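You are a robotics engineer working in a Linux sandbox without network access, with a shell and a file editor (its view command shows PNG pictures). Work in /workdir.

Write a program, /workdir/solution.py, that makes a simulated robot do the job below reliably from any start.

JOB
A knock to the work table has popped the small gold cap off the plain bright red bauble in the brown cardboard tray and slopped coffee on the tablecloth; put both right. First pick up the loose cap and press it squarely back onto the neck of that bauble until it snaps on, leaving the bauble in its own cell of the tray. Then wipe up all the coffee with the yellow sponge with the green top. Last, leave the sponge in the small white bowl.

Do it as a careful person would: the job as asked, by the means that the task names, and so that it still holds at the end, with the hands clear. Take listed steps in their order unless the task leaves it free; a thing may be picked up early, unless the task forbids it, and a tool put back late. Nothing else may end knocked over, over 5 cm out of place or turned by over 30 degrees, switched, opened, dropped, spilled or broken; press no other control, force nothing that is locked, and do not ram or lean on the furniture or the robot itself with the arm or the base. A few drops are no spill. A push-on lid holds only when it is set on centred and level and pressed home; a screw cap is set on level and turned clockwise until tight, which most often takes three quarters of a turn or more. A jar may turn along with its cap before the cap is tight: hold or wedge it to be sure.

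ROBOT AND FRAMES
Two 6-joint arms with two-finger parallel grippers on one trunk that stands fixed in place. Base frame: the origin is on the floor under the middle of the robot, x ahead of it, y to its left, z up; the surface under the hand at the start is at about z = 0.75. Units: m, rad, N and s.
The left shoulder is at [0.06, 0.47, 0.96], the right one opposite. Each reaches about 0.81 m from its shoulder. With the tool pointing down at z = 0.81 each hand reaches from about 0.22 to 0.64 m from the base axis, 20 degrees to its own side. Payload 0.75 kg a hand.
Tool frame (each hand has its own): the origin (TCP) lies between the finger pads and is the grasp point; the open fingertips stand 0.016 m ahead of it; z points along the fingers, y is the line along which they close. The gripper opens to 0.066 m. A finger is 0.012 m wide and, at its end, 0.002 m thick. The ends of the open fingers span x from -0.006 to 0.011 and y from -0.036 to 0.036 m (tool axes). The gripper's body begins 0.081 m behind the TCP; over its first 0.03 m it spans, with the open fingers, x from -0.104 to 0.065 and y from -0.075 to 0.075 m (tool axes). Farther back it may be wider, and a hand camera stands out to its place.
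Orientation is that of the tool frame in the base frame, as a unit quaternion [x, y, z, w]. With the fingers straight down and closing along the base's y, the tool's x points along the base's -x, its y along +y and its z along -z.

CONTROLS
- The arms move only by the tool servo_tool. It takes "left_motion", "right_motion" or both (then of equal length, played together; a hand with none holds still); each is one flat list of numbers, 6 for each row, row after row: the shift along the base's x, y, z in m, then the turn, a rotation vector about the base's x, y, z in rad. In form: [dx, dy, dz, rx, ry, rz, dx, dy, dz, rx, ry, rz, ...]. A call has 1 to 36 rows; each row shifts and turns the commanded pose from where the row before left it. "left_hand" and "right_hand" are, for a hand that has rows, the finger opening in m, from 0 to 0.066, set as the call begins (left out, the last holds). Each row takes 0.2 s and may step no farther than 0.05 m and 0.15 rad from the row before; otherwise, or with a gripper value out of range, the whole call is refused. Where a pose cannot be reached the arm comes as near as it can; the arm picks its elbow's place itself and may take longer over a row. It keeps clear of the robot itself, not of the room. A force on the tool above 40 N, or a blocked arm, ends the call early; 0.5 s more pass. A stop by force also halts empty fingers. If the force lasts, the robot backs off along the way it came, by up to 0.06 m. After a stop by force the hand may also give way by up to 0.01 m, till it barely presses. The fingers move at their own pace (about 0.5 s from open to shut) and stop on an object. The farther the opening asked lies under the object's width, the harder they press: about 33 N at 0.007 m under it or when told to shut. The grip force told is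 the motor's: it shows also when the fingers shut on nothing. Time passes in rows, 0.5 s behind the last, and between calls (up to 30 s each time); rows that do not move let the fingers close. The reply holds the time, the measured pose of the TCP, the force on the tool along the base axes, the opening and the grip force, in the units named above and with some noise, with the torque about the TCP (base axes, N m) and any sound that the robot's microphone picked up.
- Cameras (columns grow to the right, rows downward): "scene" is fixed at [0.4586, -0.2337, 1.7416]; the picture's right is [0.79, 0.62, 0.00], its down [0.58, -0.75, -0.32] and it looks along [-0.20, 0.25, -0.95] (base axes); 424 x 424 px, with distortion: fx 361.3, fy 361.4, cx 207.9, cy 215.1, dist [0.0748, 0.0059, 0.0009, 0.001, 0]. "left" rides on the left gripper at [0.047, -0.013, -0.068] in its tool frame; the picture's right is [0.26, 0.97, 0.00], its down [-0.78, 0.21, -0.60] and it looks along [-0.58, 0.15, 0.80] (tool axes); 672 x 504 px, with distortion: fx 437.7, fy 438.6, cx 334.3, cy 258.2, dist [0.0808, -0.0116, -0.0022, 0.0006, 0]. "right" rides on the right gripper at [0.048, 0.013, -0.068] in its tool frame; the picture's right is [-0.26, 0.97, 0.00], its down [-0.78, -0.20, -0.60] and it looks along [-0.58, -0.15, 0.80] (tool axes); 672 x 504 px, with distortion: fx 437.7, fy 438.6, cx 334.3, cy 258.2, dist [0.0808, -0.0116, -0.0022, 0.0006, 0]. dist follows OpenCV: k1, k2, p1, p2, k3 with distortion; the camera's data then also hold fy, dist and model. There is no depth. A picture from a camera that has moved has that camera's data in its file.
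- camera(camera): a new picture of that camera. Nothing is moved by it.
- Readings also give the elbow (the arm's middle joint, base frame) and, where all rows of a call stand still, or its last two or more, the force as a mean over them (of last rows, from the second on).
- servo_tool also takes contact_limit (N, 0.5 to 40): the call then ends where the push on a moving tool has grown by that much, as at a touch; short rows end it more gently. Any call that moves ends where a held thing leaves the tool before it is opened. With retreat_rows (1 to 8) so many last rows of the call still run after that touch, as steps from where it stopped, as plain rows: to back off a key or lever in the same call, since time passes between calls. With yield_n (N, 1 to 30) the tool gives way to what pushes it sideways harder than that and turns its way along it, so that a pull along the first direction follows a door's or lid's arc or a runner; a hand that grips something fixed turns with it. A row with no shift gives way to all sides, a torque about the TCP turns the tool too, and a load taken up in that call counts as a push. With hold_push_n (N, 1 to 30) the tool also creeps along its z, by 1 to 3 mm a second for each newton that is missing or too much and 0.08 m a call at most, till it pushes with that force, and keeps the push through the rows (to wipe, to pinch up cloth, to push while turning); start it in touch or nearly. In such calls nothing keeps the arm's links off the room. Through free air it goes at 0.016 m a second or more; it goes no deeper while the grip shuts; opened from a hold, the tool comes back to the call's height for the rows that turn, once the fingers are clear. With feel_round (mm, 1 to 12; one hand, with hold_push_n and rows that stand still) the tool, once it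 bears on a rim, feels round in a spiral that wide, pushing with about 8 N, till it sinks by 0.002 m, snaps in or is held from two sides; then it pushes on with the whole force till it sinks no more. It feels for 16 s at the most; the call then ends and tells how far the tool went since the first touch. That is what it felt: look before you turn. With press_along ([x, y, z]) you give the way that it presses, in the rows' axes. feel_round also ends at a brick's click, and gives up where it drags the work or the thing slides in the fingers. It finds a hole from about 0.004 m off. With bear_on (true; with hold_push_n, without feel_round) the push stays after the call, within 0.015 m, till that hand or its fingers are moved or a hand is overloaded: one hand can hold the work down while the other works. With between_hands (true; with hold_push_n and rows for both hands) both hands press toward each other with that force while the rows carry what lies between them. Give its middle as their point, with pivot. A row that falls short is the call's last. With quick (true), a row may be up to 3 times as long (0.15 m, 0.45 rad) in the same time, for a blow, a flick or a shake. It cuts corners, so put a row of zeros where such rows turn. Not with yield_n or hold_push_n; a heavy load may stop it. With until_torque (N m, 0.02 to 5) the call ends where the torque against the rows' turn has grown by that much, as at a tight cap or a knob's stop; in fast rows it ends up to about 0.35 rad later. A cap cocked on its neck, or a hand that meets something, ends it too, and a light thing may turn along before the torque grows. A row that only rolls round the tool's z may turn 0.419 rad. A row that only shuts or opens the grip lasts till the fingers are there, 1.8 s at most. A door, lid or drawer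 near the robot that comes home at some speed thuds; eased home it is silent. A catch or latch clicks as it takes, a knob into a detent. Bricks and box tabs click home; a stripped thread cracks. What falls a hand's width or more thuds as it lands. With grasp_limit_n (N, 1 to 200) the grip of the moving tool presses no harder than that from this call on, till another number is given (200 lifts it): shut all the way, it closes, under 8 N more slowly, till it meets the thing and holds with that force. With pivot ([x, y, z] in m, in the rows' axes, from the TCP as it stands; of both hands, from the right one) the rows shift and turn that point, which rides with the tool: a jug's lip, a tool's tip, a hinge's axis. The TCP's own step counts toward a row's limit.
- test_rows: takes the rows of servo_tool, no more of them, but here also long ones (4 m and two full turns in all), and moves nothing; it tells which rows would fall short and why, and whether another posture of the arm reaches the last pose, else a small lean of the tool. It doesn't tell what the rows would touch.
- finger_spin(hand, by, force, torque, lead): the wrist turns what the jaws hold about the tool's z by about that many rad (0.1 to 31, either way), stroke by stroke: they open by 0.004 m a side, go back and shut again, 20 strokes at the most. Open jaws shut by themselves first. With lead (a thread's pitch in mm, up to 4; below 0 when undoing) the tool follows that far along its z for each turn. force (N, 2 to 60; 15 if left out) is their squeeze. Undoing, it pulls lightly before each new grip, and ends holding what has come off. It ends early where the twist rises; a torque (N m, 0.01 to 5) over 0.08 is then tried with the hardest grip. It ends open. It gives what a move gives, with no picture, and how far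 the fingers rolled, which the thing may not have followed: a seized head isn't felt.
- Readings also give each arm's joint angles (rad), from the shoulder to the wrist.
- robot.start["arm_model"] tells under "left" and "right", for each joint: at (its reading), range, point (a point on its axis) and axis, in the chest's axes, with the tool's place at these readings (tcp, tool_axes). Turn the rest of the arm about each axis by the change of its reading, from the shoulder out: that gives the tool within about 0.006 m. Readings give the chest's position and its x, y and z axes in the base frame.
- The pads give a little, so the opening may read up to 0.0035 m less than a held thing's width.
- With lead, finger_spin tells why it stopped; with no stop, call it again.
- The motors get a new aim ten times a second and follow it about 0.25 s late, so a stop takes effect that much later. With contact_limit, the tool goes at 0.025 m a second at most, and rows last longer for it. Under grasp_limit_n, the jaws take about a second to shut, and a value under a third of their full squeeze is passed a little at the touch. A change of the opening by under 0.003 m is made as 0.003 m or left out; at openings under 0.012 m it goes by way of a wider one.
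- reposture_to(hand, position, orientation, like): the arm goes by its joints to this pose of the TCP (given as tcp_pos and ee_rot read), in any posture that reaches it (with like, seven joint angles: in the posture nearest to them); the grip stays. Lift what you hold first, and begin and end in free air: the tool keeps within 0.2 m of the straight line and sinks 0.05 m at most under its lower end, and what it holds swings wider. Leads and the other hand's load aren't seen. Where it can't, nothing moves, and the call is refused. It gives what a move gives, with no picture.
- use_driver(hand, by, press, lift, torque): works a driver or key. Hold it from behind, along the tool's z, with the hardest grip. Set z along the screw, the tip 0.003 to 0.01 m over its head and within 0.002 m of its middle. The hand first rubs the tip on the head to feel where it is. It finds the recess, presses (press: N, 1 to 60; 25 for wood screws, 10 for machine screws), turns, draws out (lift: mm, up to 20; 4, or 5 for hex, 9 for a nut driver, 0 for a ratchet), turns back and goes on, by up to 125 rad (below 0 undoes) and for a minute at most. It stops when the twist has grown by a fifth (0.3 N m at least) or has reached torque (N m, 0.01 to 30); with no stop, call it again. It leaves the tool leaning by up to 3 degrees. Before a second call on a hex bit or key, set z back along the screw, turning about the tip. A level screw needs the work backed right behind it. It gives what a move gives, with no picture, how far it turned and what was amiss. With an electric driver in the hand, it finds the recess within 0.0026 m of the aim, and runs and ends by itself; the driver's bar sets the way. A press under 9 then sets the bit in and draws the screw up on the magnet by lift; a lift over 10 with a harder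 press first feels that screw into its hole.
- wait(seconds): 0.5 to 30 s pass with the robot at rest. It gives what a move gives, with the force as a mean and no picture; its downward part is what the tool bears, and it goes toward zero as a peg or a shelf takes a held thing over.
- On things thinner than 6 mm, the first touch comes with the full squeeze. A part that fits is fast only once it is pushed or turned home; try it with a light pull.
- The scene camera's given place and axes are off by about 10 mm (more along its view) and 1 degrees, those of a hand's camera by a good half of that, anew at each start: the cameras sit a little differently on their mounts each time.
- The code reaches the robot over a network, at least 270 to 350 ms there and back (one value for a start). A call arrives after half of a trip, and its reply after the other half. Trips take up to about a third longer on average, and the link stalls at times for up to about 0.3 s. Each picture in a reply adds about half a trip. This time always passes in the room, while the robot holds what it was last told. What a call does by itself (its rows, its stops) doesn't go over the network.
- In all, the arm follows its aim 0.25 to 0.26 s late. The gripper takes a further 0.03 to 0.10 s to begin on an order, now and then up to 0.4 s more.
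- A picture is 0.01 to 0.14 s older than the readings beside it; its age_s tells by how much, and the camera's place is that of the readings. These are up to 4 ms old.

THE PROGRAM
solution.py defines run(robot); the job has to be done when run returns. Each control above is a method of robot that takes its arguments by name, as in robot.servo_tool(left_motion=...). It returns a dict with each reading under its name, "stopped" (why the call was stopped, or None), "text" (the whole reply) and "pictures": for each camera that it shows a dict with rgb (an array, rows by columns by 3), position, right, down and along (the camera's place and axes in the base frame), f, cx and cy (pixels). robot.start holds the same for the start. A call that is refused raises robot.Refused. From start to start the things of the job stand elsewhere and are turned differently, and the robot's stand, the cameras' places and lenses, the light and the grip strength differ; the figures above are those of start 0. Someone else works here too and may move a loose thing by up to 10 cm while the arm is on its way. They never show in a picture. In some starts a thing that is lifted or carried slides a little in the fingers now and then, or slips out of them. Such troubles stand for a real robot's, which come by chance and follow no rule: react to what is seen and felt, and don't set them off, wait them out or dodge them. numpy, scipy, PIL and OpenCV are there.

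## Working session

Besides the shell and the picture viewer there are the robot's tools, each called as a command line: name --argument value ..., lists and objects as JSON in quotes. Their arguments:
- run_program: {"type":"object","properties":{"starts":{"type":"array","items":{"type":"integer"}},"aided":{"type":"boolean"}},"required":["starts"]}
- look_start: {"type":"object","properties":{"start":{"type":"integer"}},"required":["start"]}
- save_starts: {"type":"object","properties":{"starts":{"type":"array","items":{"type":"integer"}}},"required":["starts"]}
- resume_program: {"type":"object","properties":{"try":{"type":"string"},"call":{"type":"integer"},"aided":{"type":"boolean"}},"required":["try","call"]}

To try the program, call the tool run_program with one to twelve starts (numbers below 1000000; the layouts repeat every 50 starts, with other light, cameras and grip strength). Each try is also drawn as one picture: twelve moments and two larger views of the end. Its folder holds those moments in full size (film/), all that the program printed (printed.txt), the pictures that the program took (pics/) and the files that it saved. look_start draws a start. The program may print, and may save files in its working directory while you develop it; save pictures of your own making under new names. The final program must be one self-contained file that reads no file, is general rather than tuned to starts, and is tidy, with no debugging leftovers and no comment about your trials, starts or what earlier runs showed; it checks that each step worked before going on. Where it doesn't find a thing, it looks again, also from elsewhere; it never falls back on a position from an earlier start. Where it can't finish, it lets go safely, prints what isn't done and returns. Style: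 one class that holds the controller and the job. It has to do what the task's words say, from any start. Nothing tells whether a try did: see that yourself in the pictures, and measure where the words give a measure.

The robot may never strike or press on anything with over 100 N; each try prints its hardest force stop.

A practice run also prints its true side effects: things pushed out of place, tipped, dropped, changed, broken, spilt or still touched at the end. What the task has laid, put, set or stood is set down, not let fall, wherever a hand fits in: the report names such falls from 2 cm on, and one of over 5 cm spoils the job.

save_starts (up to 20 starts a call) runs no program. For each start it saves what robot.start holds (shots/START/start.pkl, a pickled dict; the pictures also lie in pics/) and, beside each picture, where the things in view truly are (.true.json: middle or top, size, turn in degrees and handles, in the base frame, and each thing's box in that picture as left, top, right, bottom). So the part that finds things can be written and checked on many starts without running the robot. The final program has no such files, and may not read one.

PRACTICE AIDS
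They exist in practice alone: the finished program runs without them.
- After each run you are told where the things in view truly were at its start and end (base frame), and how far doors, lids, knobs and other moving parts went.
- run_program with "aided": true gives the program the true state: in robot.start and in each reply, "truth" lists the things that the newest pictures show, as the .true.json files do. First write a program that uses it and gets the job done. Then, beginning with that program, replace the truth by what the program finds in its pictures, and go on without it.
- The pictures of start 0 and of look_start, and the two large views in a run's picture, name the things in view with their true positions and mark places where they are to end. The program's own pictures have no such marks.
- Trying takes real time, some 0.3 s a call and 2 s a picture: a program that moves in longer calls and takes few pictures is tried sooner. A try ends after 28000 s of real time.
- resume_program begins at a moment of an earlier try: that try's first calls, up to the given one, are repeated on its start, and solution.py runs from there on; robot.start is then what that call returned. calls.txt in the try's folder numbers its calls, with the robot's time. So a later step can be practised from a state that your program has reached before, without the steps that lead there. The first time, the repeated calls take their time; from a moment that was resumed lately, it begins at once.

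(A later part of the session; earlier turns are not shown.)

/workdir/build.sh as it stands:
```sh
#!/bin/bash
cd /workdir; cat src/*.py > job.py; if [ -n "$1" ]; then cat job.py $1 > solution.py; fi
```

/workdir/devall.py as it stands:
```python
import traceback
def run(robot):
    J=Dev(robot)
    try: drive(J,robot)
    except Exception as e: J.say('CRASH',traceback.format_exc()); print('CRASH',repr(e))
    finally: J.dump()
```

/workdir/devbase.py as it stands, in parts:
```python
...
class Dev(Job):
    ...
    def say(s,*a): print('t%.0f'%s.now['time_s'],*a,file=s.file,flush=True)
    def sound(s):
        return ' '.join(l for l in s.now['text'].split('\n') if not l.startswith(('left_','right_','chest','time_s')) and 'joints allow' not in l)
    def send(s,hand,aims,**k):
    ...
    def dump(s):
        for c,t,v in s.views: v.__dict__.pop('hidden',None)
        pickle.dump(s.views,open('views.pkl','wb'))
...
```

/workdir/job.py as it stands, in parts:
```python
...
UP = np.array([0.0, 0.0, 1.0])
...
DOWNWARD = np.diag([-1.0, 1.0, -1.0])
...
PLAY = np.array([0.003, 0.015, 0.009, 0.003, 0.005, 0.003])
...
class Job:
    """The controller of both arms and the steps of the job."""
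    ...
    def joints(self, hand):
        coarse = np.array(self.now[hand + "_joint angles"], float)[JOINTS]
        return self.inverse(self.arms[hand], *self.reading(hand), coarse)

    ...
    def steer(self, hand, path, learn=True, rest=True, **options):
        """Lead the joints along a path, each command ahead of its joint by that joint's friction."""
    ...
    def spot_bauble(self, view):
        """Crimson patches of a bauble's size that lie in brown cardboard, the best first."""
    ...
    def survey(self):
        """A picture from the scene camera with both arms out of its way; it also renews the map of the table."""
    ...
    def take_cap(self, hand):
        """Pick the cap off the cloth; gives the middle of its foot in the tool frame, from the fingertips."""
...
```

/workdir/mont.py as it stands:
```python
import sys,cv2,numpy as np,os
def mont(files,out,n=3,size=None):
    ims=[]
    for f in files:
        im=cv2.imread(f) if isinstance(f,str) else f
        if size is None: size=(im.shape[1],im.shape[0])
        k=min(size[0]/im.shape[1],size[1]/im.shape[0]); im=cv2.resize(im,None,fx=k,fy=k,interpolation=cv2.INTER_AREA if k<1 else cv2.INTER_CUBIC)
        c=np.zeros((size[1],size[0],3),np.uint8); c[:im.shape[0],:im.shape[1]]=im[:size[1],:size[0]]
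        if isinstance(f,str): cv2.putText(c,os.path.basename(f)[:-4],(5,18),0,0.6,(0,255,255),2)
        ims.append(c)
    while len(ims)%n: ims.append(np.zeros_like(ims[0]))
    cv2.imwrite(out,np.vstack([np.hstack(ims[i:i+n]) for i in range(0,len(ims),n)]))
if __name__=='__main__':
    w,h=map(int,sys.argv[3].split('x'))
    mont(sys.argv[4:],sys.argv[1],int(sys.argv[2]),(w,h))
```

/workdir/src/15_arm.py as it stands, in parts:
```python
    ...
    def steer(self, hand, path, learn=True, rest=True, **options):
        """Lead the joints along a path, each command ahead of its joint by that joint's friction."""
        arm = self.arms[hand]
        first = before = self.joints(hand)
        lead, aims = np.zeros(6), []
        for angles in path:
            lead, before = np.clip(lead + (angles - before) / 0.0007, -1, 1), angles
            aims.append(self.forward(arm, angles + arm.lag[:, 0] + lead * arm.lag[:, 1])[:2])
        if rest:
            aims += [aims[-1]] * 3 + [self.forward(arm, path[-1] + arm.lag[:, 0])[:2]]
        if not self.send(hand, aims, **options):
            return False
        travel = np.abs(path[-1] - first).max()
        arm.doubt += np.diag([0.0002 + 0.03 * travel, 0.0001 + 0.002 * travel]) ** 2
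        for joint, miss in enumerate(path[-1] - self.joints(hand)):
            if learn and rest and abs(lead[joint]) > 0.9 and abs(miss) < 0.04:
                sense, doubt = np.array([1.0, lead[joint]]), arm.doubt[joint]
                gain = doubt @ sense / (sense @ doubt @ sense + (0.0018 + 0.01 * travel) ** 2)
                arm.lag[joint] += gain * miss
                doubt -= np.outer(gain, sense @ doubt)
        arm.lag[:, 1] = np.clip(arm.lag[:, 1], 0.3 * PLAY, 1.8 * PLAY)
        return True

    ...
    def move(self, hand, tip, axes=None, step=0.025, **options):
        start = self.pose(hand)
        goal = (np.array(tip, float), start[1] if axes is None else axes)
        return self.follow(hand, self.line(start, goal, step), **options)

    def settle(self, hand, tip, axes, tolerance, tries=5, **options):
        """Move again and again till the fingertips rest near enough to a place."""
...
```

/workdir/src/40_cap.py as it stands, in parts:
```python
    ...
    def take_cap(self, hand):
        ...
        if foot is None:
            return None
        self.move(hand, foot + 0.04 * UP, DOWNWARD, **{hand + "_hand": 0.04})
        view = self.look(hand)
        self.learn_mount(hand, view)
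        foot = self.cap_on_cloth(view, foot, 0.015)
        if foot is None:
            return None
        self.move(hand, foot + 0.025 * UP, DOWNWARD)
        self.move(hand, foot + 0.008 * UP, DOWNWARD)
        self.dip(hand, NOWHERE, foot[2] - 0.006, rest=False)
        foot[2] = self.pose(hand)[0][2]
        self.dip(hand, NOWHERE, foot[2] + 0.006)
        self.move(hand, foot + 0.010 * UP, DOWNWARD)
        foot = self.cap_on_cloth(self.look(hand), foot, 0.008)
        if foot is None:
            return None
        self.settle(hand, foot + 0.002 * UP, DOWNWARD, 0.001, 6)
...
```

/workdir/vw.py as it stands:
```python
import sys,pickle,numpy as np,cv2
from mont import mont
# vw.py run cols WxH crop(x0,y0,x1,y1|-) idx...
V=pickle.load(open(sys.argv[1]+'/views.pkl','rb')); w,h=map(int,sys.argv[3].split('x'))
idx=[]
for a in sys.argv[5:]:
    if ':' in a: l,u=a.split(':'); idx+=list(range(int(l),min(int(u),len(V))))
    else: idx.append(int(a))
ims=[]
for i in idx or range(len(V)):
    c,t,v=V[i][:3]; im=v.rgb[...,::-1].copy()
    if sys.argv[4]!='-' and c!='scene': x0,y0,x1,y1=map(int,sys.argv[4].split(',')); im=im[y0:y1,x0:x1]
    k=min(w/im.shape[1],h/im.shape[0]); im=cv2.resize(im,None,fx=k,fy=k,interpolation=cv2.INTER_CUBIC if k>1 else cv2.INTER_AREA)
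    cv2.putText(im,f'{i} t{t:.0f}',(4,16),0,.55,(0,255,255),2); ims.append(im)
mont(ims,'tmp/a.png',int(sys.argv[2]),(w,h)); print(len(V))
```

View /workdir/runs/036_start118/film.png

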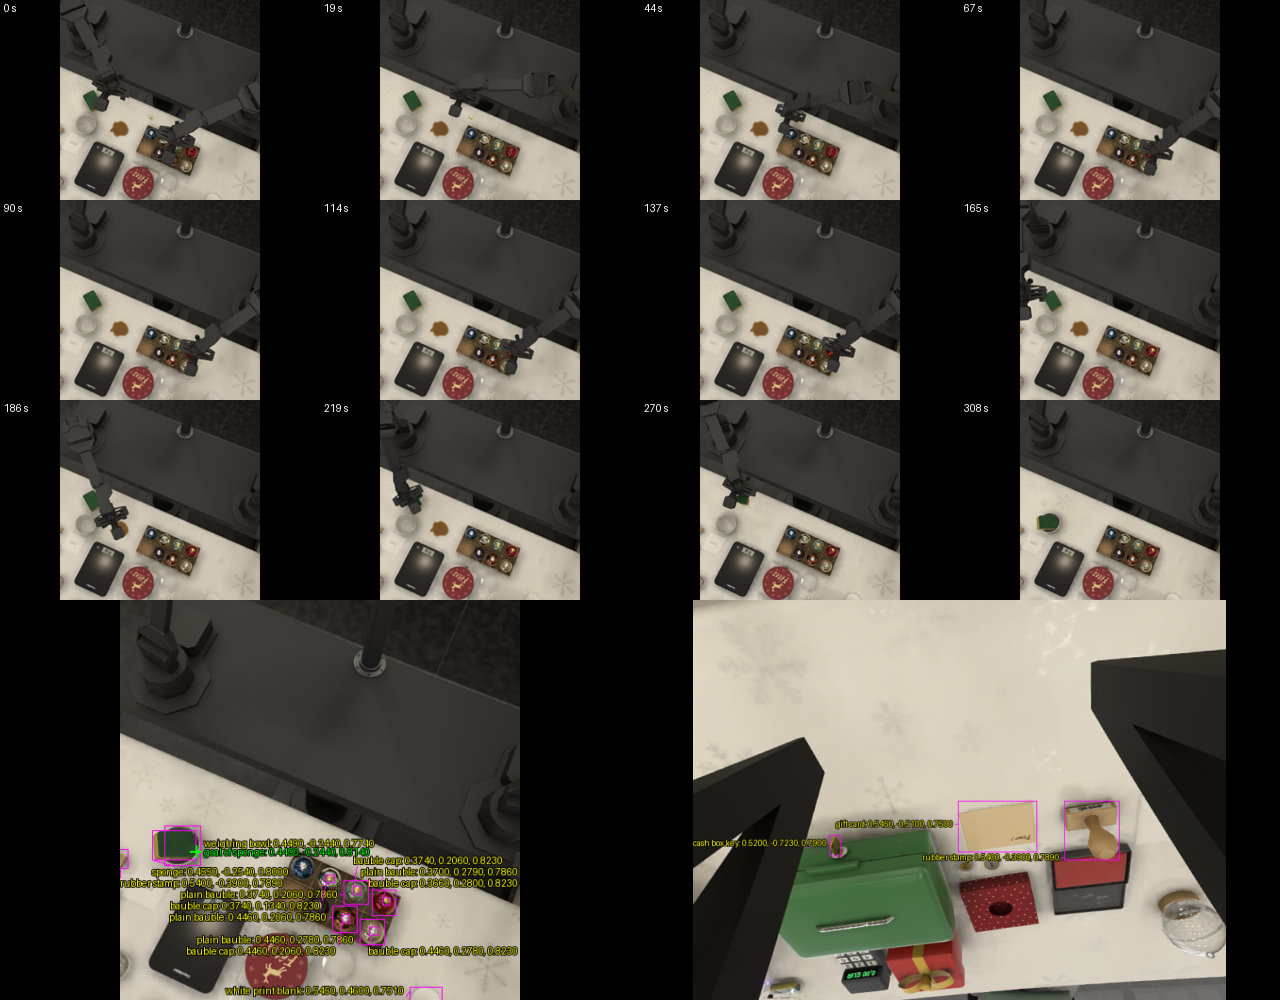

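```bash
cd /workdir && sed -i "s/if not l.startswith(('left_','right_','chest','time_s'))/if not l.startswith(('left_','right_','chest','time_s','stops so far'))/" devbase.py && sed 's/stops so far: 1, the hardest at 41 N//' runs/036_start127/log.txt | grep -v '!! $' | sed -n 1,42p | cut -c1-210; echo; sed -n '/put_sponge/,$p' runs/036_start118/log.txt | cut -c1-170
```

```text
t5    . l [ 250.2  498.9 1037.3] F [-0.5  1.7 -1.2] w 66.0 g 0 q [-10 -31 120   1  91 -10]  
t9    . r [ 247.8 -500.  1032.9] F [-3.1  1.3 -3.9] w 66.0 g 0 q [-10 -31 121   1  91 -10]  
t9   look 0 scene 
t9 spot_bowl ({centre=[ 468.1 -299.1  799. ] way=[316.2 948.7   0. ] length=0.009089 width=0.008615 score=0.7972})
t9 spot_bauble ({centre=[380. 225. 784.] way=[1000.    0.    0.] length=0.058 width=0.048 score=0.9745})
t9 > take_cap (left)
t12    . l [ 250.3  498.7 1037.5] F [0.9 0.8 0. ] w 66.0 g 0 q [-10 -31 120   1  91 -10]  
t12 > locate (left spot_cap cap None)
t12   look 1 scene 
t12 spot_bowl ({centre=[ 468.  -299.6  799. ] way=[707.1 707.1   0. ] length=0.008925 width=0.008925 score=0.7783})
t12 spot_cap ({centre=[297.  -31.2 755. ] way=[1000.    0.    0.] length=0.0165 width=0.015 score=0.2114} {centre=[ 618.  -613.3  755. ] way=[1000.    0.    0.] length=0.0165 width=0.015 score=0.1299})
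t19    . l [269.7 -29.6 890.2] F [  6.3 -11.9   4.1] w 66.0 g 0 q [67 42 55 -1 83 67]  
t19   look 2 left [('plain ba', [0.374, 0.228, 0.786], 0), ('sponge', [0.357, -0.318, 0.766], None)]
t19 spot_cap ({centre=[291.8 -32.  755. ] way=[1000.    0.    0.] length=0.018 width=0.0165 score=0.3219})
t19 locate (view {centre=[291.8 -32.  755. ] way=[1000.    0.    0.] length=0.018 width=0.0165 score=0.3219})
t19 find_vertical {up=[-34.2  -5.1 999.4] doubt=0.007021}
t19 cap_on_cloth [287.  -32.7 750. ]
t23    . l [279.3 -20.6 777.4] F [  5.7 -14.6   0.3] w 40.0 g 0 q [66 50 63 -2 69 67]  
t23   look 3 left [('plain ba', [0.374, 0.228, 0.786], 0), ('sponge', [0.357, -0.318, 0.766], None)]
t23 cap_on_cloth [287.6 -32.6 750. ]
t26    . l [280.3 -16.2 762.1] F [-6.9 15.1 -0.8] w 40.0 g 0 q [66 51 63 -2 69 66]  
t28    . l [279.1 -20.6 749.8] F [  7.1 -18.    6. ] w 39.8 g 0 q [66 53 63 -2 67 67]  
t30    . l [278.7 -18.2 749.6] F [ 11.5 -27.2  15.2] w 42.4 g 6 q [66 52 65 -2 65 67]  
t32    . l [276.2 -11.2 749.9] F [ 2.3 -5.4  3.5] w 40.9 g 2 q [66 51 67 -2 64 67]  
t35    . l [278.2 -16.4 750.1] F [-5.7  8.6  8. ] w 39.0 g 0 q [66 52 63 -2 67 67]  
t35   look 4 left [('plain ba', [0.374, 0.228, 0.786], 0), ('sponge', [0.357, -0.318, 0.766], None)]
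t35 cap_on_cloth [289.6 -29.9 749.6]
t37    . l [278.5 -17.9 749.9] F [-2.5 -0.6 20.8] w 36.4 g 0 q [66 52 63 -2 66 66]  
t40    . l [278.5 -17.3 749.7] F [  5.2 -11.7   3.7] w 38.1 g 0 q [66 52 64 -2 65 66]  stopped in row 6 (left hand): the force on the tool passed its limit at 41 N (the readings are from after the stop); the co
t40 !!  stopped in row 6 (left hand): the force on the tool passed its limit at 41 N (the readings are from after the sto
t42    . l [278.5 -17.7 749.7] F [-0.2 -0.5  1.6] w 0.0 g 18 q [66 52 64 -2 65 66]  
t44    . l [278.6 -17.6 749.8] F [ 1.  -0.5  0.7] w 39.8 g 0 q [66 52 64 -2 65 66]  
t44 > take_cap (left)
t46    . l [279.8 -17.2 750.2] F [-0.2  1.3  0.7] w 66.0 g 0 q [66 52 64 -2 65 66]  
t46 > locate (left spot_cap cap None)
t53    . l [ 250.2  479.3 1049.2] F [ 0.2 -1.4 -1.6] w 66.0 g 0 q [ -8 -31 118   4  94  -8]  
t53   look 5 scene 
t53 spot_bowl ({centre=[ 468.1 -299.5  799. ] way=[   0. 1000.    0.] length=0.009 width=0.009 score=0.7636})
t53 spot_cap ({centre=[301.1 -24.4 755. ] way=[ 447.2 -894.4    0. ] length=0.01693 width=0.01559 score=0.2133} {centre=[ 618.  -613.3  755. ] way=[1000.    0.    0.] length=0.0165 width=0.015 score=0.1248})
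t61    . l [291.4 -32.  914.7] F [  5.9 -13.1   6.3] w 66.0 g 0 q [66 42 50 -2 85 66]  
t61   look 6 left [('plain ba', [0.374, 0.228, 0.786], 0), ('sponge', [0.357, -0.318, 0.766], None)]
t61 spot_cap ({centre=[291.8 -26.  755. ] way=[1000.    0.    0.] length=0.018 width=0.0165 score=0.3367})

t276 > put_sponge (right)
t280    . r [ 473.9 -296.4  854.2] F [ 3.   2.1 -3. ] w 32.2 g 10 q [ 34  29  90 -28  70 109]  
t282    . r [ 472.7 -293.4  830.7] F [ 2.9  1.7 -0.7] w 32.2 g 10 q [ 35  31  91 -28  66 111]  
t285    . r [ 472.7 -290.5  804.4] F [-0.7 -1.8 -0.9] w 32.2 g 10 q [ 35  34  92 -28  63 113]  
t288    . r [ 469.4 -282.6  791.2] F [-3.7 -2.9  0.4] w 32.2 g 10 q [ 36  36  92 -29  62 115]  
t289    . r [ 469.5 -282.6  791.2] F [ 7.2  3.5 -0.3] w 66.0 g 0 q [ 36  36  92 -29  62 115]  
t294    . r [ 449.4 -242.8  813.7] F [ 1.2 -0.3 -1.4] w 66.0 g 0 q [ 41  35  88 -26  68 117]  
t296    . r [ 448.6 -243.   851.6] F [ 2.9  2.7 -1.4] w 66.0 g 0 q [ 41  31  87 -25  73 114]  
t296 > sponge_in_bowl (right)
t302    . r [ 436.6 -282.9  951.7] F [-1.3  0.1 -1.5] w 66.0 g 0 q [25 16 87  3 79 -2]  
t302   look 37 right [('plain ba', [0.37, 0.279, 0.786], 5), ('sponge', [0.455, -0.254, 0.8], None), ('bauble c', [0.366, 0.28, 0.823], 5)]
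t307    . r [ 250.5 -502.  1039.3] F [-1.8 -1.2  0.1] w 66.0 g 0 q [-10 -30 119   1  92 -10]  
t307   look 38 scene 
t307 spot_bowl ()
t307 spot_bowl ()
t307 sponge_in_bowl True
```

```bash
cd /workdir && head -c 2500 runs/036_start127/calls.txt; echo; sed 's/stops so far: 1, the hardest at 41 N//' runs/036_start127/log.txt | grep -v '!! $' | sed -n 43,66p | cut -c1-130; ls runs/036_start127 runs/036_start127/film
```

```text
1 4.9 s servo_tool
2 9.3 s servo_tool
3 9.7 s camera
4 11.9 s servo_tool
5 12.2 s camera
6 19.4 s servo_tool
7 19.8 s camera
8 23.4 s servo_tool
9 23.8 s camera
10 26.4 s servo_tool
11 28.5 s servo_tool
12 30.1 s servo_tool
13 32.5 s servo_tool
14 34.8 s servo_tool
15 35.1 s camera
16 37.4 s servo_tool
17 39.6 s servo_tool
18 42.0 s servo_tool
19 43.9 s servo_tool
20 45.5 s servo_tool
21 53.2 s servo_tool
22 53.5 s camera
23 60.7 s servo_tool
24 61.2 s camera
25 65.2 s servo_tool
26 65.5 s camera
27 68.0 s servo_tool
28 70.1 s servo_tool
29 71.7 s servo_tool
30 74.3 s servo_tool
31 76.4 s servo_tool
32 76.8 s camera
33 79.1 s servo_tool
34 81.2 s servo_tool
35 83.2 s servo_tool
36 85.7 s servo_tool
37 91.2 s servo_tool
38 91.6 s camera
39 94.1 s servo_tool
40 94.4 s camera
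41 97.0 s servo_tool
42 97.4 s camera
43 100.0 s servo_tool
44 100.4 s camera
45 102.8 s servo_tool
46 104.8 s servo_tool
47 106.9 s servo_tool
48 108.9 s servo_tool
49 110.9 s servo_tool
50 112.6 s servo_tool
51 115.0 s servo_tool
52 117.2 s servo_tool
53 117.6 s camera
54 120.2 s servo_tool
55 120.6 s camera
56 123.2 s servo_tool
57 125.2 s servo_tool
58 127.3 s servo_tool
59 129.4 s servo_tool
60 131.1 s servo_tool
61 133.5 s servo_tool
62 135.7 s servo_tool
63 136.1 s camera
64 138.7 s servo_tool
65 139.1 s camera
66 141.4 s servo_tool
67 143.4 s servo_tool
68 145.4 s servo_tool
69 147.5 s servo_tool
70 149.5 s servo_tool
71 151.5 s servo_tool
72 153.5 s servo_tool
73 155.6 s servo_tool
74 157.2 s servo_tool
75 159.7 s servo_tool
76 162.0 s servo_tool
77 162.4 s camera
78 165.1 s servo_tool
79 165.4 s camera
80 167.8 s servo_tool
81 169.9 s servo_tool
82 172.0 s servo_tool
83 174.1 s servo_tool
84 176.2 s servo_tool
85 178.3 s servo_tool
86 180.0 s servo_tool
87 182.7 s servo_tool
88 185.0 s servo_tool
89 185.3 s camera
90 187.9 s servo_tool
91 188.2 s camera
92 190.6 s servo_tool
93 192.2 s servo_tool
94 194.7 s servo_tool
95 196.9 s servo_tool
96 197.3 s camera
97 199.9 s servo_tool
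98 200.2 s camera
99 202.7 s servo_tool
100 204.7 s servo_tool
101 206.7 s servo_tool
102 208.8 s servo_tool
103 210.8 s servo_tool
104 212.9 s servo_tool
105 214.9 s servo_tool
106 216.6 s servo_tool
107 219.1 s servo_tool
108 221.4 s servo_tool
109 221.8 s camera
110 224.4 s servo_tool
111 224.8 s camera
112 227.1 s servo_tool
113 229.2 s servo_tool
114 230.8 s servo_tool
115 233.3 s servo_tool
116 235.6 s servo_tool
117 235.9 s camera
118 238.6 s servo_tool
119 238.9 s camera
120 241.3 s servo_tool
1
t61 locate (view {centre=[291.8 -26.  755. ] way=[1000.    0.    0.] length=0.018 width=0.0165 score=0.3367})
t61 find_vertical {up=[ 16.   -3.6 999.9] doubt=0.005501}
t61 cap_on_cloth [294.8 -26.9 750. ]
t65    . l [302.4 -42.8 815.3] F [-2.4  5.4  1.1] w 40.0 g 0 q [65 48 58 -1 69 65]  
t65   look 7 left [('plain ba', [0.374, 0.228, 0.786], 0), ('sponge', [0.357, -0.318, 0.766], None)]
t65 cap_on_cloth [293.1 -26.9 750. ]
t68    . l [293.2 -26.5 776.5] F [-1.5  3.7  0.5] w 40.0 g 0 q [65 51 61 -1 68 65]  
t70    . l [293.7 -28.2 759.7] F [-4.3  7.9  0.2] w 40.0 g 0 q [65 53 61 -1 66 65]  
t72    . l [291.7 -24.1 749.1] F [-0.6  0.7  8.8] w 40.0 g 0 q [65 54 61 -1 66 65]  
t74    . l [291.6 -24.1 749.1] F [  6.  -14.1  -3. ] w 40.0 g 0 q [65 53 62 -1 65 65]  
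t76    . l [293.3 -26.7 756.2] F [  7.  -15.   -1.2] w 40.0 g 0 q [65 53 60 -1 67 65]  
t76   look 8 left [('plain ba', [0.374, 0.228, 0.786], 0), ('sponge', [0.357, -0.318, 0.766], None)]
t76 cap_on_cloth [293.  -25.8 749.1]
t79    . l [292.1 -22.8 749.2] F [-3.7 10.4  0.1] w 39.4 g 0 q [65 53 62 -1 66 65]  
t81    . l [292.2 -25.1 750.2] F [-5.9 12.9 -0.9] w 40.0 g 0 q [65 53 61 -1 65 65]  
t83    . l [292.9 -25.6 751. ] F [  4.3 -11.1  -0.5] w 40.0 g 0 q [65 53 61 -1 65 65]  
t86    . l [293.  -25.5 750.8] F [ 1.5 -6.5 -0.5] w 14.5 g 24 q [65 53 61 -1 65 65]  
t86 take_cap [ 0.  -0.   0.7]
t86 > set_cap_on ([ 0.  -0.   0.7])
t86 > locate (left spot_bauble red bauble [380. 225. 784.])
t91    . l [350.  214.9 908.5] F [ 4.7 -4.5 -0.5] w 14.5 g 24 q [ 41  10 103   1  66  40]  
t91   look 9 left [('plain ba', [0.374, 0.228, 0.786], 0), ('sponge', [0.357, -0.318, 0.766], None)]
t91 spot_bauble ({centre=[372.3 228.5 784. ] way=[196.1 980.6   0. ] length=0.05417 width=0.04868 score=0.8866})
t91 locate (view {centre=[372.3 228.5 784. ] way=[196.1 980.6   0. ] length=0.05417 width=0.04868 score=0.8866})
runs/036_start127:
calls.txt
film
film.png
log.txt
pics
printed.txt
solution.py
views.pkl

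runs/036_start127/film:
00_0s.png
01_19s.png
02_54s.png
03_81s.png
04_109s.png
05_156s.png
06_197s.png
07_264s.png
08_294s.png
09_350s.png
10_452s.png
11_458s.png
```

```bash
cd /workdir && python vw.py runs/036_start127 3 560x420 - 1 2 3 4 6 7
```

```text
56
```

View /workdir/tmp/a.png

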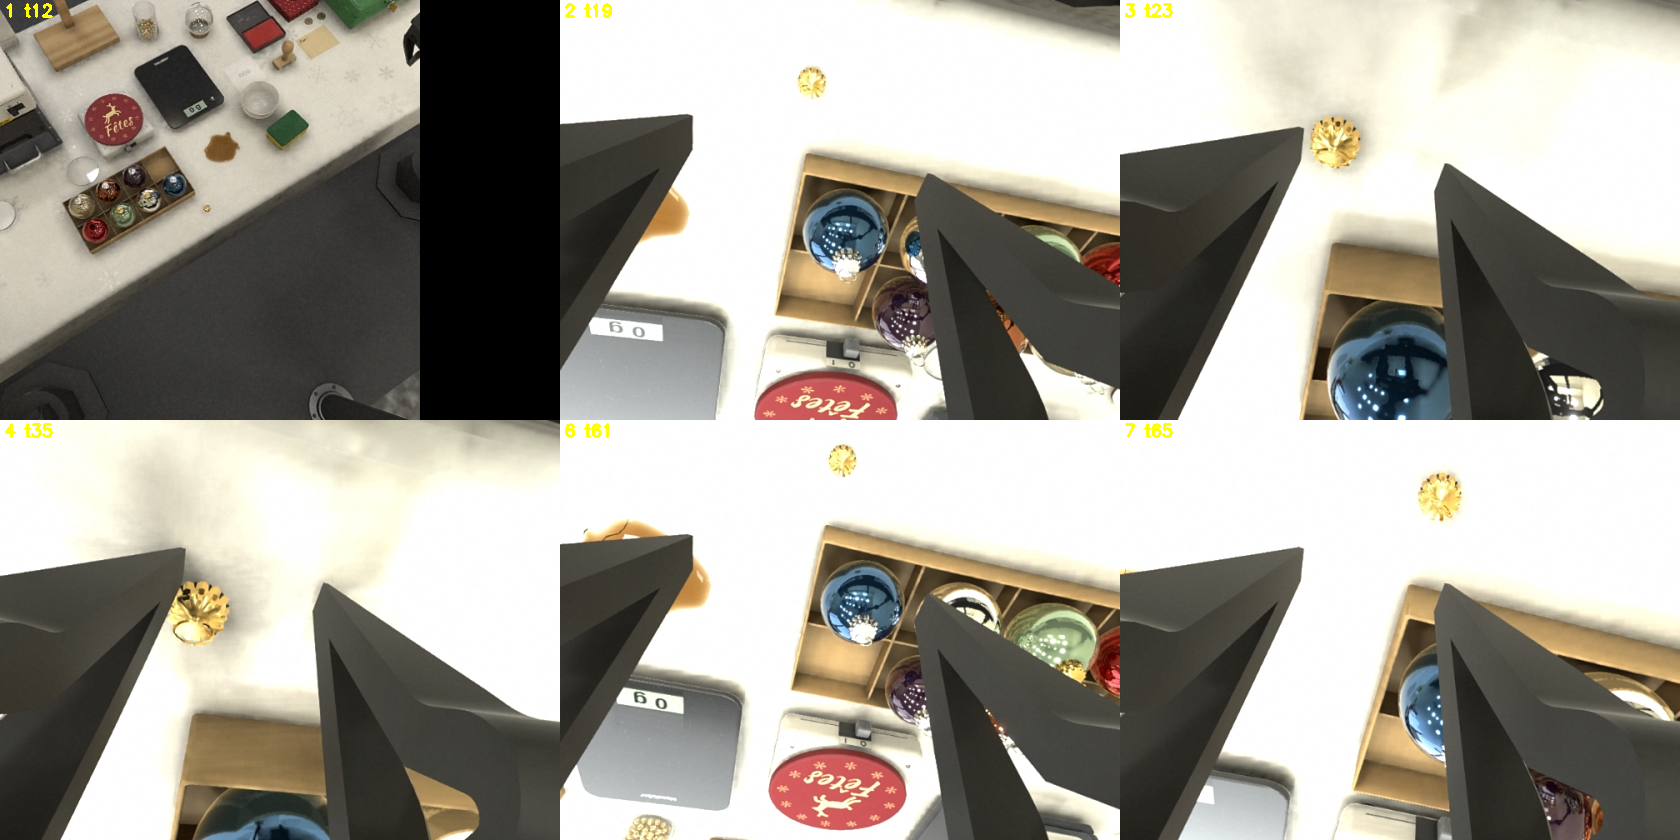

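```bash
cd /workdir && cat > devx.py <<'EOF'
def _steer(s,hand,path,**k):
    r=Job.steer(s,hand,path,**k)
    s.say('STEER miss',(path[-1]-s.joints(hand))*1e3,'lag',s.arms[hand].lag[:,0]*1e3,s.arms[hand].lag[:,1]*1e3,[l for l in s.now['text'].split('\n') if 'joints allow' in l or 'short' in l])
    return r
Dev.steer=_steer
def drive(J,robot):
    J.ball=J.spot_bauble(J.survey())[0].centre
    J.take_cap('left')
EOF
cat devbase.py devall.py devx.py > dev.py; ./build.sh dev.py
```

```text
(no output)
```

run_program --starts '[127]' --aided true

```text
start 127: the program ran to its end; ended at 43 s after 19 calls; force stops 1, the hardest at 40 N; side effects: sponge was laid on the spill, not wiped over it; picture: runs/037_start127/film.png
truly, at the start (base frame, m): plain bauble middle [0.374, 0.228, 0.786], turned -90.0 degrees; sponge middle [0.357, -0.318, 0.766]; weighing bowl middle [0.46, -0.3, 0.774], turned -90.0 degrees; bauble cap middle [0.374, 0.084, 0.823], turned -90.0 degrees; bauble cap middle [0.374, 0.156, 0.823], turned -90.0 degrees; bauble cap middle [0.374, 0.012, 0.823], turned -90.0 degrees; bauble cap middle [0.446, 0.084, 0.823], turned -90.0 degrees; bauble cap middle [0.446, 0.156, 0.823], turned -90.0 degrees; plain bauble middle [0.374, 0.084, 0.786], turned -90.0 degrees; plain bauble middle [0.374, 0.156, 0.786], turned -90.0 degrees; bauble cap middle [0.446, 0.228, 0.823], turned -90.0 degrees; plain bauble middle [0.374, 0.012, 0.786], turned -90.0 degrees; plain bauble middle [0.446, 0.084, 0.786], turned -90.0 degrees; plain bauble middle [0.446, 0.156, 0.786], turned -90.0 degrees; bauble tray middle [0.41, 0.12, 0.764], turned -90.0 degrees; plain bauble middle [0.446, 0.228, 0.786], turned -90.0 degrees
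truly, at the end (base frame, m): plain bauble middle [0.374, 0.228, 0.786], turned -90.0 degrees; sponge middle [0.357, -0.318, 0.766]; weighing bowl middle [0.46, -0.3, 0.774], turned -90.0 degrees; bauble cap middle [0.296, -0.021, 0.759], turned -109.0 degrees; plain bauble middle [0.374, 0.012, 0.786], turned -90.0 degrees; bauble cap middle [0.374, 0.012, 0.823], turned -90.0 degrees; plain bauble middle [0.374, 0.084, 0.786], turned -90.0 degrees; bauble cap middle [0.374, 0.084, 0.823], turned -90.0 degrees; bauble tray middle [0.41, 0.12, 0.764], turned -90.0 degrees; plain bauble middle [0.446, 0.084, 0.786], turned -90.0 degrees; plain bauble middle [0.374, 0.156, 0.786], turned -90.0 degrees; bauble cap middle [0.446, 0.084, 0.823], turned -90.0 degrees; bauble cap middle [0.374, 0.156, 0.823], turned -90.0 degrees; plain bauble middle [0.446, 0.156, 0.786], turned -90.0 degrees; bauble cap middle [0.446, 0.156, 0.823], turned -90.0 degrees; turntable switch middle [0.529, 0.057, 0.767], slid to 0.0 (shut 0.0, open 0.014)
truly, parts that move: kitchen scale tare button slides from 0 (shut) to 2 (open) mm: -0 at the start, -0 to -0 on the way, -0 at the end; turntable switch slides from 0 (shut) to 14 (open) mm: 0 at the start, 0 to 0 on the way, 0 at the end
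```

```bash
cd /workdir && grep -E 'STEER|   \.' runs/037_start127/log.txt | sed 's/  */ /g' | cut -c1-330 | head -24
```

```text
t5 . l [ 250.2 498.9 1037.3] F [-0.5 1.7 -1.2] w 66.0 g 0 q [-10 -31 120 1 91 -10] 
t5 STEER miss [ 14.2 -1. 24.9 -18.1 -24.9 11.9] lag [ 12.4 -0.9 21.6 -15.7 -21.7 10.4] [ 2.9 15. 8.8 2.9 4.8 2.9] ["left joints allow a turn about the tool's z of: [2.793, -3.142]"]
t9 . r [ 247.8 -500. 1033.2] F [-1.6 0.6 -0.3] w 66.0 g 0 q [-10 -31 121 1 91 -10] 
t9 STEER miss [ 12.6 5. 7.4 -9.5 -16. 14.5] lag [ 10.9 4.3 6.4 -8.2 -13.8 12.5] [ 2.9 15. 9.1 2.9 4.9 2.9] ["right joints allow a turn about the tool's z of: [3.142, -2.793]"]
t12 . l [ 250.3 498.7 1037.5] F [0.9 0.8 0. ] w 66.0 g 0 q [-10 -31 120 1 91 -10] 
t19 . l [269. -29.6 891. ] F [-0.2 2.5 1.1] w 66.0 g 0 q [67 42 55 -1 83 67] 
t19 STEER miss [-12.7 6.9 -42.5 22.5 34.1 -13.4] lag [ 1.2 5.2 21.6 3.9 8.4 -1.3] [ 2.7 15.1 8.8 2.6 5. 2.8] ["left joints allow a turn about the tool's z of: [4.189, -1.745]"]
t23 . l [283.4 -21.6 777.5] F [-1.9 2.7 -0.8] w 40.0 g 0 q [66 51 60 -1 71 66] 
t23 STEER miss [ -2.1 0.9 -47. 0.9 7.3 3.1] lag [-0.5 6. 21.6 4.7 14.6 1.3] [ 2.9 15.1 8.8 2.7 4.2 2.5] ["left joints allow a turn about the tool's z of: [4.189, -1.92]"]
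t26 . l [283.1 -20.6 765.9] F [-1.7 5.4 0.5] w 40.0 g 0 q [66 52 61 -1 69 67] 
t26 STEER miss [ -0.4 6.1 -45.7 1.7 3.3 -9.5] lag [-0.5 10.6 21.6 6. 16.9 -4. ] [ 2.9 15.2 8.8 2.8 4. 0.9] ["left joints allow a turn about the tool's z of: [4.189, -1.745]"]
t28 . l [280.9 -20.3 749.9] F [ 8.8 -19.6 7.1] w 39.8 g 0 q [66 53 61 -1 68 66] 
t28 STEER miss [ -3.1 6.3 -43.2 -0.4 -4.6 0.7] lag [-0.5 13.9 21.6 5.8 14.7 -3.7] [ 2.9 15.2 8.8 2.8 4.1 0.9] ["left joints allow a turn about the tool's z of: [4.189, -1.92]"]
t30 . l [280.4 -18.2 749.7] F [ 10. -19.9 13.4] w 42.4 g 6 q [66 52 64 -1 66 67] 
t30 STEER miss [ 0.6 29.9 -38.1 0.8 32.5 -8.2] lag [-0.5 13.9 21.6 5.8 14.7 -3.7] [ 2.9 15.2 8.8 2.8 4.1 0.9] ["left joints allow a turn about the tool's z of: [4.189, -1.92]"]
t32 . l [277.8 -11.7 750. ] F [ 12.2 -24.9 4.3] w 40.9 g 2 q [66 51 66 -1 65 67] 
t32 STEER miss [ 0.3 9.6 -41.3 0.8 14.2 -4.4] lag [-0.5 13.9 21.6 5.8 14.7 -3.7] [ 2.9 15.2 8.8 2.8 4.1 0.9] ["left joints allow a turn about the tool's z of: [4.189, -1.745]"]
t35 . l [279.3 -17.1 750.1] F [ 4.3 -12.9 7.8] w 38.2 g 0 q [66 53 62 -1 68 66] 
t35 STEER miss [ -2.9 7.5 -51.7 -1.8 -8.9 3.5] lag [-2.7 18.9 21.6 4.6 9.8 -1.6] [ 3.1 15.3 8.8 2.7 1.5 0.9] ["left joints allow a turn about the tool's z of: [4.189, -1.92]"]
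t37 . l [279.5 -17.8 749.8] F [ 0.1 -6.6 20.4] w 37.2 g 0 q [66 53 63 -1 67 66] 
t37 STEER miss [ -7.2 17.6 -43.7 -4.3 -17.1 4.4] lag [-7.2 29.8 21.6 2.4 1.7 1. ] [ 3.3 15.4 8.8 4.5 6.7 0.9] ["left joints allow a turn about the tool's z of: [4.189, -1.92]"]
t39 . l [279.3 -17.2 749.8] F [ 5.3 -10.7 4.6] w 37.9 g 0 q [66 52 63 -1 67 65] stopped in row 4 (left hand): the force on the tool passed its limit at 40 N (the readings are from after the stop); the commanded pose is now the measured one stopped in row 4 (left hand): the force on the tool passed its limit at 40 N (the readings
t39 STEER miss [ -7.2 23.4 -55.2 -4. -6.9 4.2] lag [-7.2 29.8 21.6 2.4 1.7 1. ] [ 3.3 15.4 8.8 4.5 6.7 0.9] ["left joints allow a turn about the tool's z of: [4.189, -1.92]"]
t41 . l [279.5 -17.9 749.9] F [-1.2 2.2 0.2] w 0.0 g 17 q [66 52 63 -1 66 65] 
```

```bash
cd /workdir && sed -i 's/abs(miss) < 0.04:/abs(miss) < 0.1:/' src/15_arm.py && python - <<'EOF'
p='src/15_arm.py'; s=open(p).read()
s=s.replace("        arm.lag[:, 1] = np.clip(arm.lag[:, 1], 0.3 * PLAY, 1.8 * PLAY)\n","        arm.lag = np.c_[np.clip(arm.lag[:, 0], -0.08, 0.08), np.clip(arm.lag[:, 1], 0.3 * PLAY, 1.8 * PLAY)]\n")
open(p,'w').write(s)
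p='src/40_cap.py'; s=open(p).read()
s=s.replace("        self.move(hand, foot + 0.025 * UP, DOWNWARD)\n","        self.settle(hand, foot + 0.025 * UP, DOWNWARD, 0.003, 4)\n")
open(p,'w').write(s)
EOF
grep -n -E '^(12[5-9]|13[0-9]) ' runs/036_start118/calls.txt | cut -d: -f2 | tr '\n' ';'; grep -E "pinpoint|scene_shift|spot_bowl|carry" runs/036_start118/log.txt | cut -c1-110 | tail -12; for s in 117 127 136 137 145; do grep -E "pinpoint" runs/036_start$s/log.txt; done
```

```text
125 265.1 s servo_tool;126 269.7 s servo_tool;127 270.0 s camera;128 270.5 s camera;129 271.0 s camera;130 275.6 s servo_tool;131 275.9 s camera;132 276.8 s camera;133 280.4 s servo_tool;134 282.4 s servo_tool;135 285.0 s servo_tool;136 287.6 s servo_tool;137 289.3 s servo_tool;138 293.8 s servo_tool;139 296.1 s servo_tool;t175 spot_bowl ({centre=[ 465.6 -309.7  799. ] way=[   0. 1000.    0.] length=0.012 width=0.006 score=0.9246})
t175 spot_bowl ({centre=[ 465.6 -309.7  799. ] way=[   0. 1000.    0.] length=0.012 width=0.006 score=0.9246})
t175 scene_shift [-2.8 39.3 -0. ]
t175 spot_bowl ({centre=[ 465.7 -309.7  799. ] way=[    0. -1000.     0.] length=0.012 width=0.0075 score=0.92
t193 spot_bowl ({centre=[ 465.7 -309.7  799. ] way=[    0. -1000.     0.] length=0.0105 width=0.0075 score=0.9
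t193 scene_shift [10.  35.4  0. ]
t195 spot_bowl ({centre=[ 465.6 -309.7  799. ] way=[   0. 1000.    0.] length=0.012 width=0.006 score=0.9169})
t270 > carry_to_bowl (right)
t276 spot_bowl ({centre=[ 465.5 -309.2  799. ] way=[   0. 1000.    0.] length=0.012 width=0.009 score=0.919})
t276 carry_to_bowl True
t307 spot_bowl ()
t307 spot_bowl ()
t133 pinpoint [ 452.5 -261.6  799. ]
t273 pinpoint [ 463. -303.  799.]
t129 pinpoint [ 388.9 -268.4  799. ]
t218 pinpoint [ 314.3 -327.2  799. ]
t87 pinpoint [ 508.8 -219.1  799. ]
```

```bash
cd /workdir && grep -E "pinpoint|find_vertical" runs/036_start118/log.txt; sed -n '/cap_on_neck \[-113/,/scene_shift/p' runs/036_start118/log.txt | cut -c1-150; python vw.py runs/036_start118 3 560x420 - 21 22 37
```

```text
t22 find_vertical {up=[ -2.4  29.7 999.6] doubt=0.00921}
t61 find_vertical {up=[-21.5  -2.  999.8] doubt=0.006015}
t169 pinpoint [ 462.8 -270.4  799. ]
t151 cap_on_neck [-113.7   18.   993.3]
t151 > locate (right spot_bowl bowl None)
t157    . l [ 252.6  500.7 1037.2] F [-0.5  0.6  1.1] w 24.2 g 0 q [-11 -32 121   2  90 -11]  
t157   look 15 scene 
t157 spot_bowl ({centre=[ 465.7 -309.6  799. ] way=[   0. 1000.    0.] length=0.012 width=0.006 score=0.9262})
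t157 spot_bowl ({centre=[ 465.7 -309.6  799. ] way=[   0. 1000.    0.] length=0.012 width=0.006 score=0.9262})
t162    . r [ 430.1 -319.6 1022.9] F [-0.3 -1.1 -0.1] w 66.0 g 0 q [22  9 83  0 89  1]  
t162   look 16 right [('plain ba', [0.37, 0.279, 0.786], 5), ('sponge', [0.337, -0.294, 0.766], None), ('bauble c', [0.366, 0.28, 0.823], 5)]
t162 spot_bowl ({centre=[ 453.5 -263.7  799. ] way=[ 970.1 -242.5    0. ] length=0.01205 width=0.005866 score=0.6701})
t165    . r [ 419.3 -279.2 1029. ] F [3.1 2.6 2.2] w 66.0 g 0 q [28 10 80  0 90  0]  
t165   look 17 right [('plain ba', [0.37, 0.279, 0.786], 5), ('sponge', [0.337, -0.294, 0.766], None), ('bauble c', [0.366, 0.28, 0.823], 5)]
t165 spot_bowl ({centre=[ 452.6 -266.7  799. ] way=[1000.    0.    0.] length=0.0105 width=0.0045 score=0.6558})
t165 locate (view {centre=[ 452.6 -266.7  799. ] way=[1000.    0.    0.] length=0.0105 width=0.0045 score=0.6558})
t165 > locate (right spot_bowl bowl [ 452.6 -266.7  799. ])
t169    . r [ 429.5 -280.2  870. ] F [-9.1 -5.9 -3.8] w 66.0 g 0 q [27 19 99  0 63  0]  
t169   look 18 right [('plain ba', [0.37, 0.279, 0.786], 5), ('sponge', [0.337, -0.294, 0.766], None), ('bauble c', [0.366, 0.28, 0.823], 5)]
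t169 spot_bowl ({centre=[ 458.8 -269.2  799. ] way=[1000.    0.    0.] length=0.0285 width=0.0195 score=0.8848})
t169 locate (view {centre=[ 458.8 -269.2  799. ] way=[1000.    0.    0.] length=0.0285 width=0.0195 score=0.8848})
t169 pinpoint [ 462.8 -270.4  799. ]
t175    . r [ 252.7 -502.3 1037.5] F [ 2.3 -1.8  3.9] w 66.0 g 0 q [-10 -30 119   1  92 -10]  
t175   look 19 scene 
t175 spot_bowl ({centre=[ 465.6 -309.7  799. ] way=[   0. 1000.    0.] length=0.012 width=0.006 score=0.9246})
t175 spot_bowl ({centre=[ 465.6 -309.7  799. ] way=[   0. 1000.    0.] length=0.012 width=0.006 score=0.9246})
t175 scene_shift [-2.8 39.3 -0. ]
39
```

```bash
cd /workdir && cat > t23.py <<'EOF'
import pickle,numpy as np,job,glob,re,cv2,sys
from job import *
from mont import mont
J=job.Job.__new__(job.Job)
data=[]
for d in sorted(glob.glob('runs/036_*')+glob.glob('runs/030_*')+glob.glob('runs/026_*')):
    L=open(d+'/log.txt').read().split('\n'); V=pickle.load(open(d+'/views.pkl','rb'))
    k=[i for i,l in enumerate(L) if ' pinpoint ' in l]
    if not k: continue
    looks=[int(re.search(r'look (\d+)',l).group(1)) for l in L[:k[0]] if re.search(r'look \d+ right',l)]
    hi=[i for i in looks if V[i][2].tcp[2]>1.0][-1]; lo=looks[-1]
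    tr=[t for t in V[lo][2].truth if 'bowl' in t['name']][0]['centre']
    data.append((d,V[hi][2],V[lo][2],np.array(tr)))
pickle.dump(data,open('tmp/bowls.pkl','wb'))
ims=[]
for d,hi,lo,tr in data[:12]:
    ims.append(lo.rgb[...,::-1].copy())
mont(ims,'tmp/a.png',4,(480,360)); print([d[0][5:] for d in data])
EOF
python t23.py
```

```text
['026_start0', '026_start7', '030_start27', '030_start36', '030_start37', '030_start45', '036_start117', '036_start118', '036_start127', '036_start136', '036_start137', '036_start145']
```

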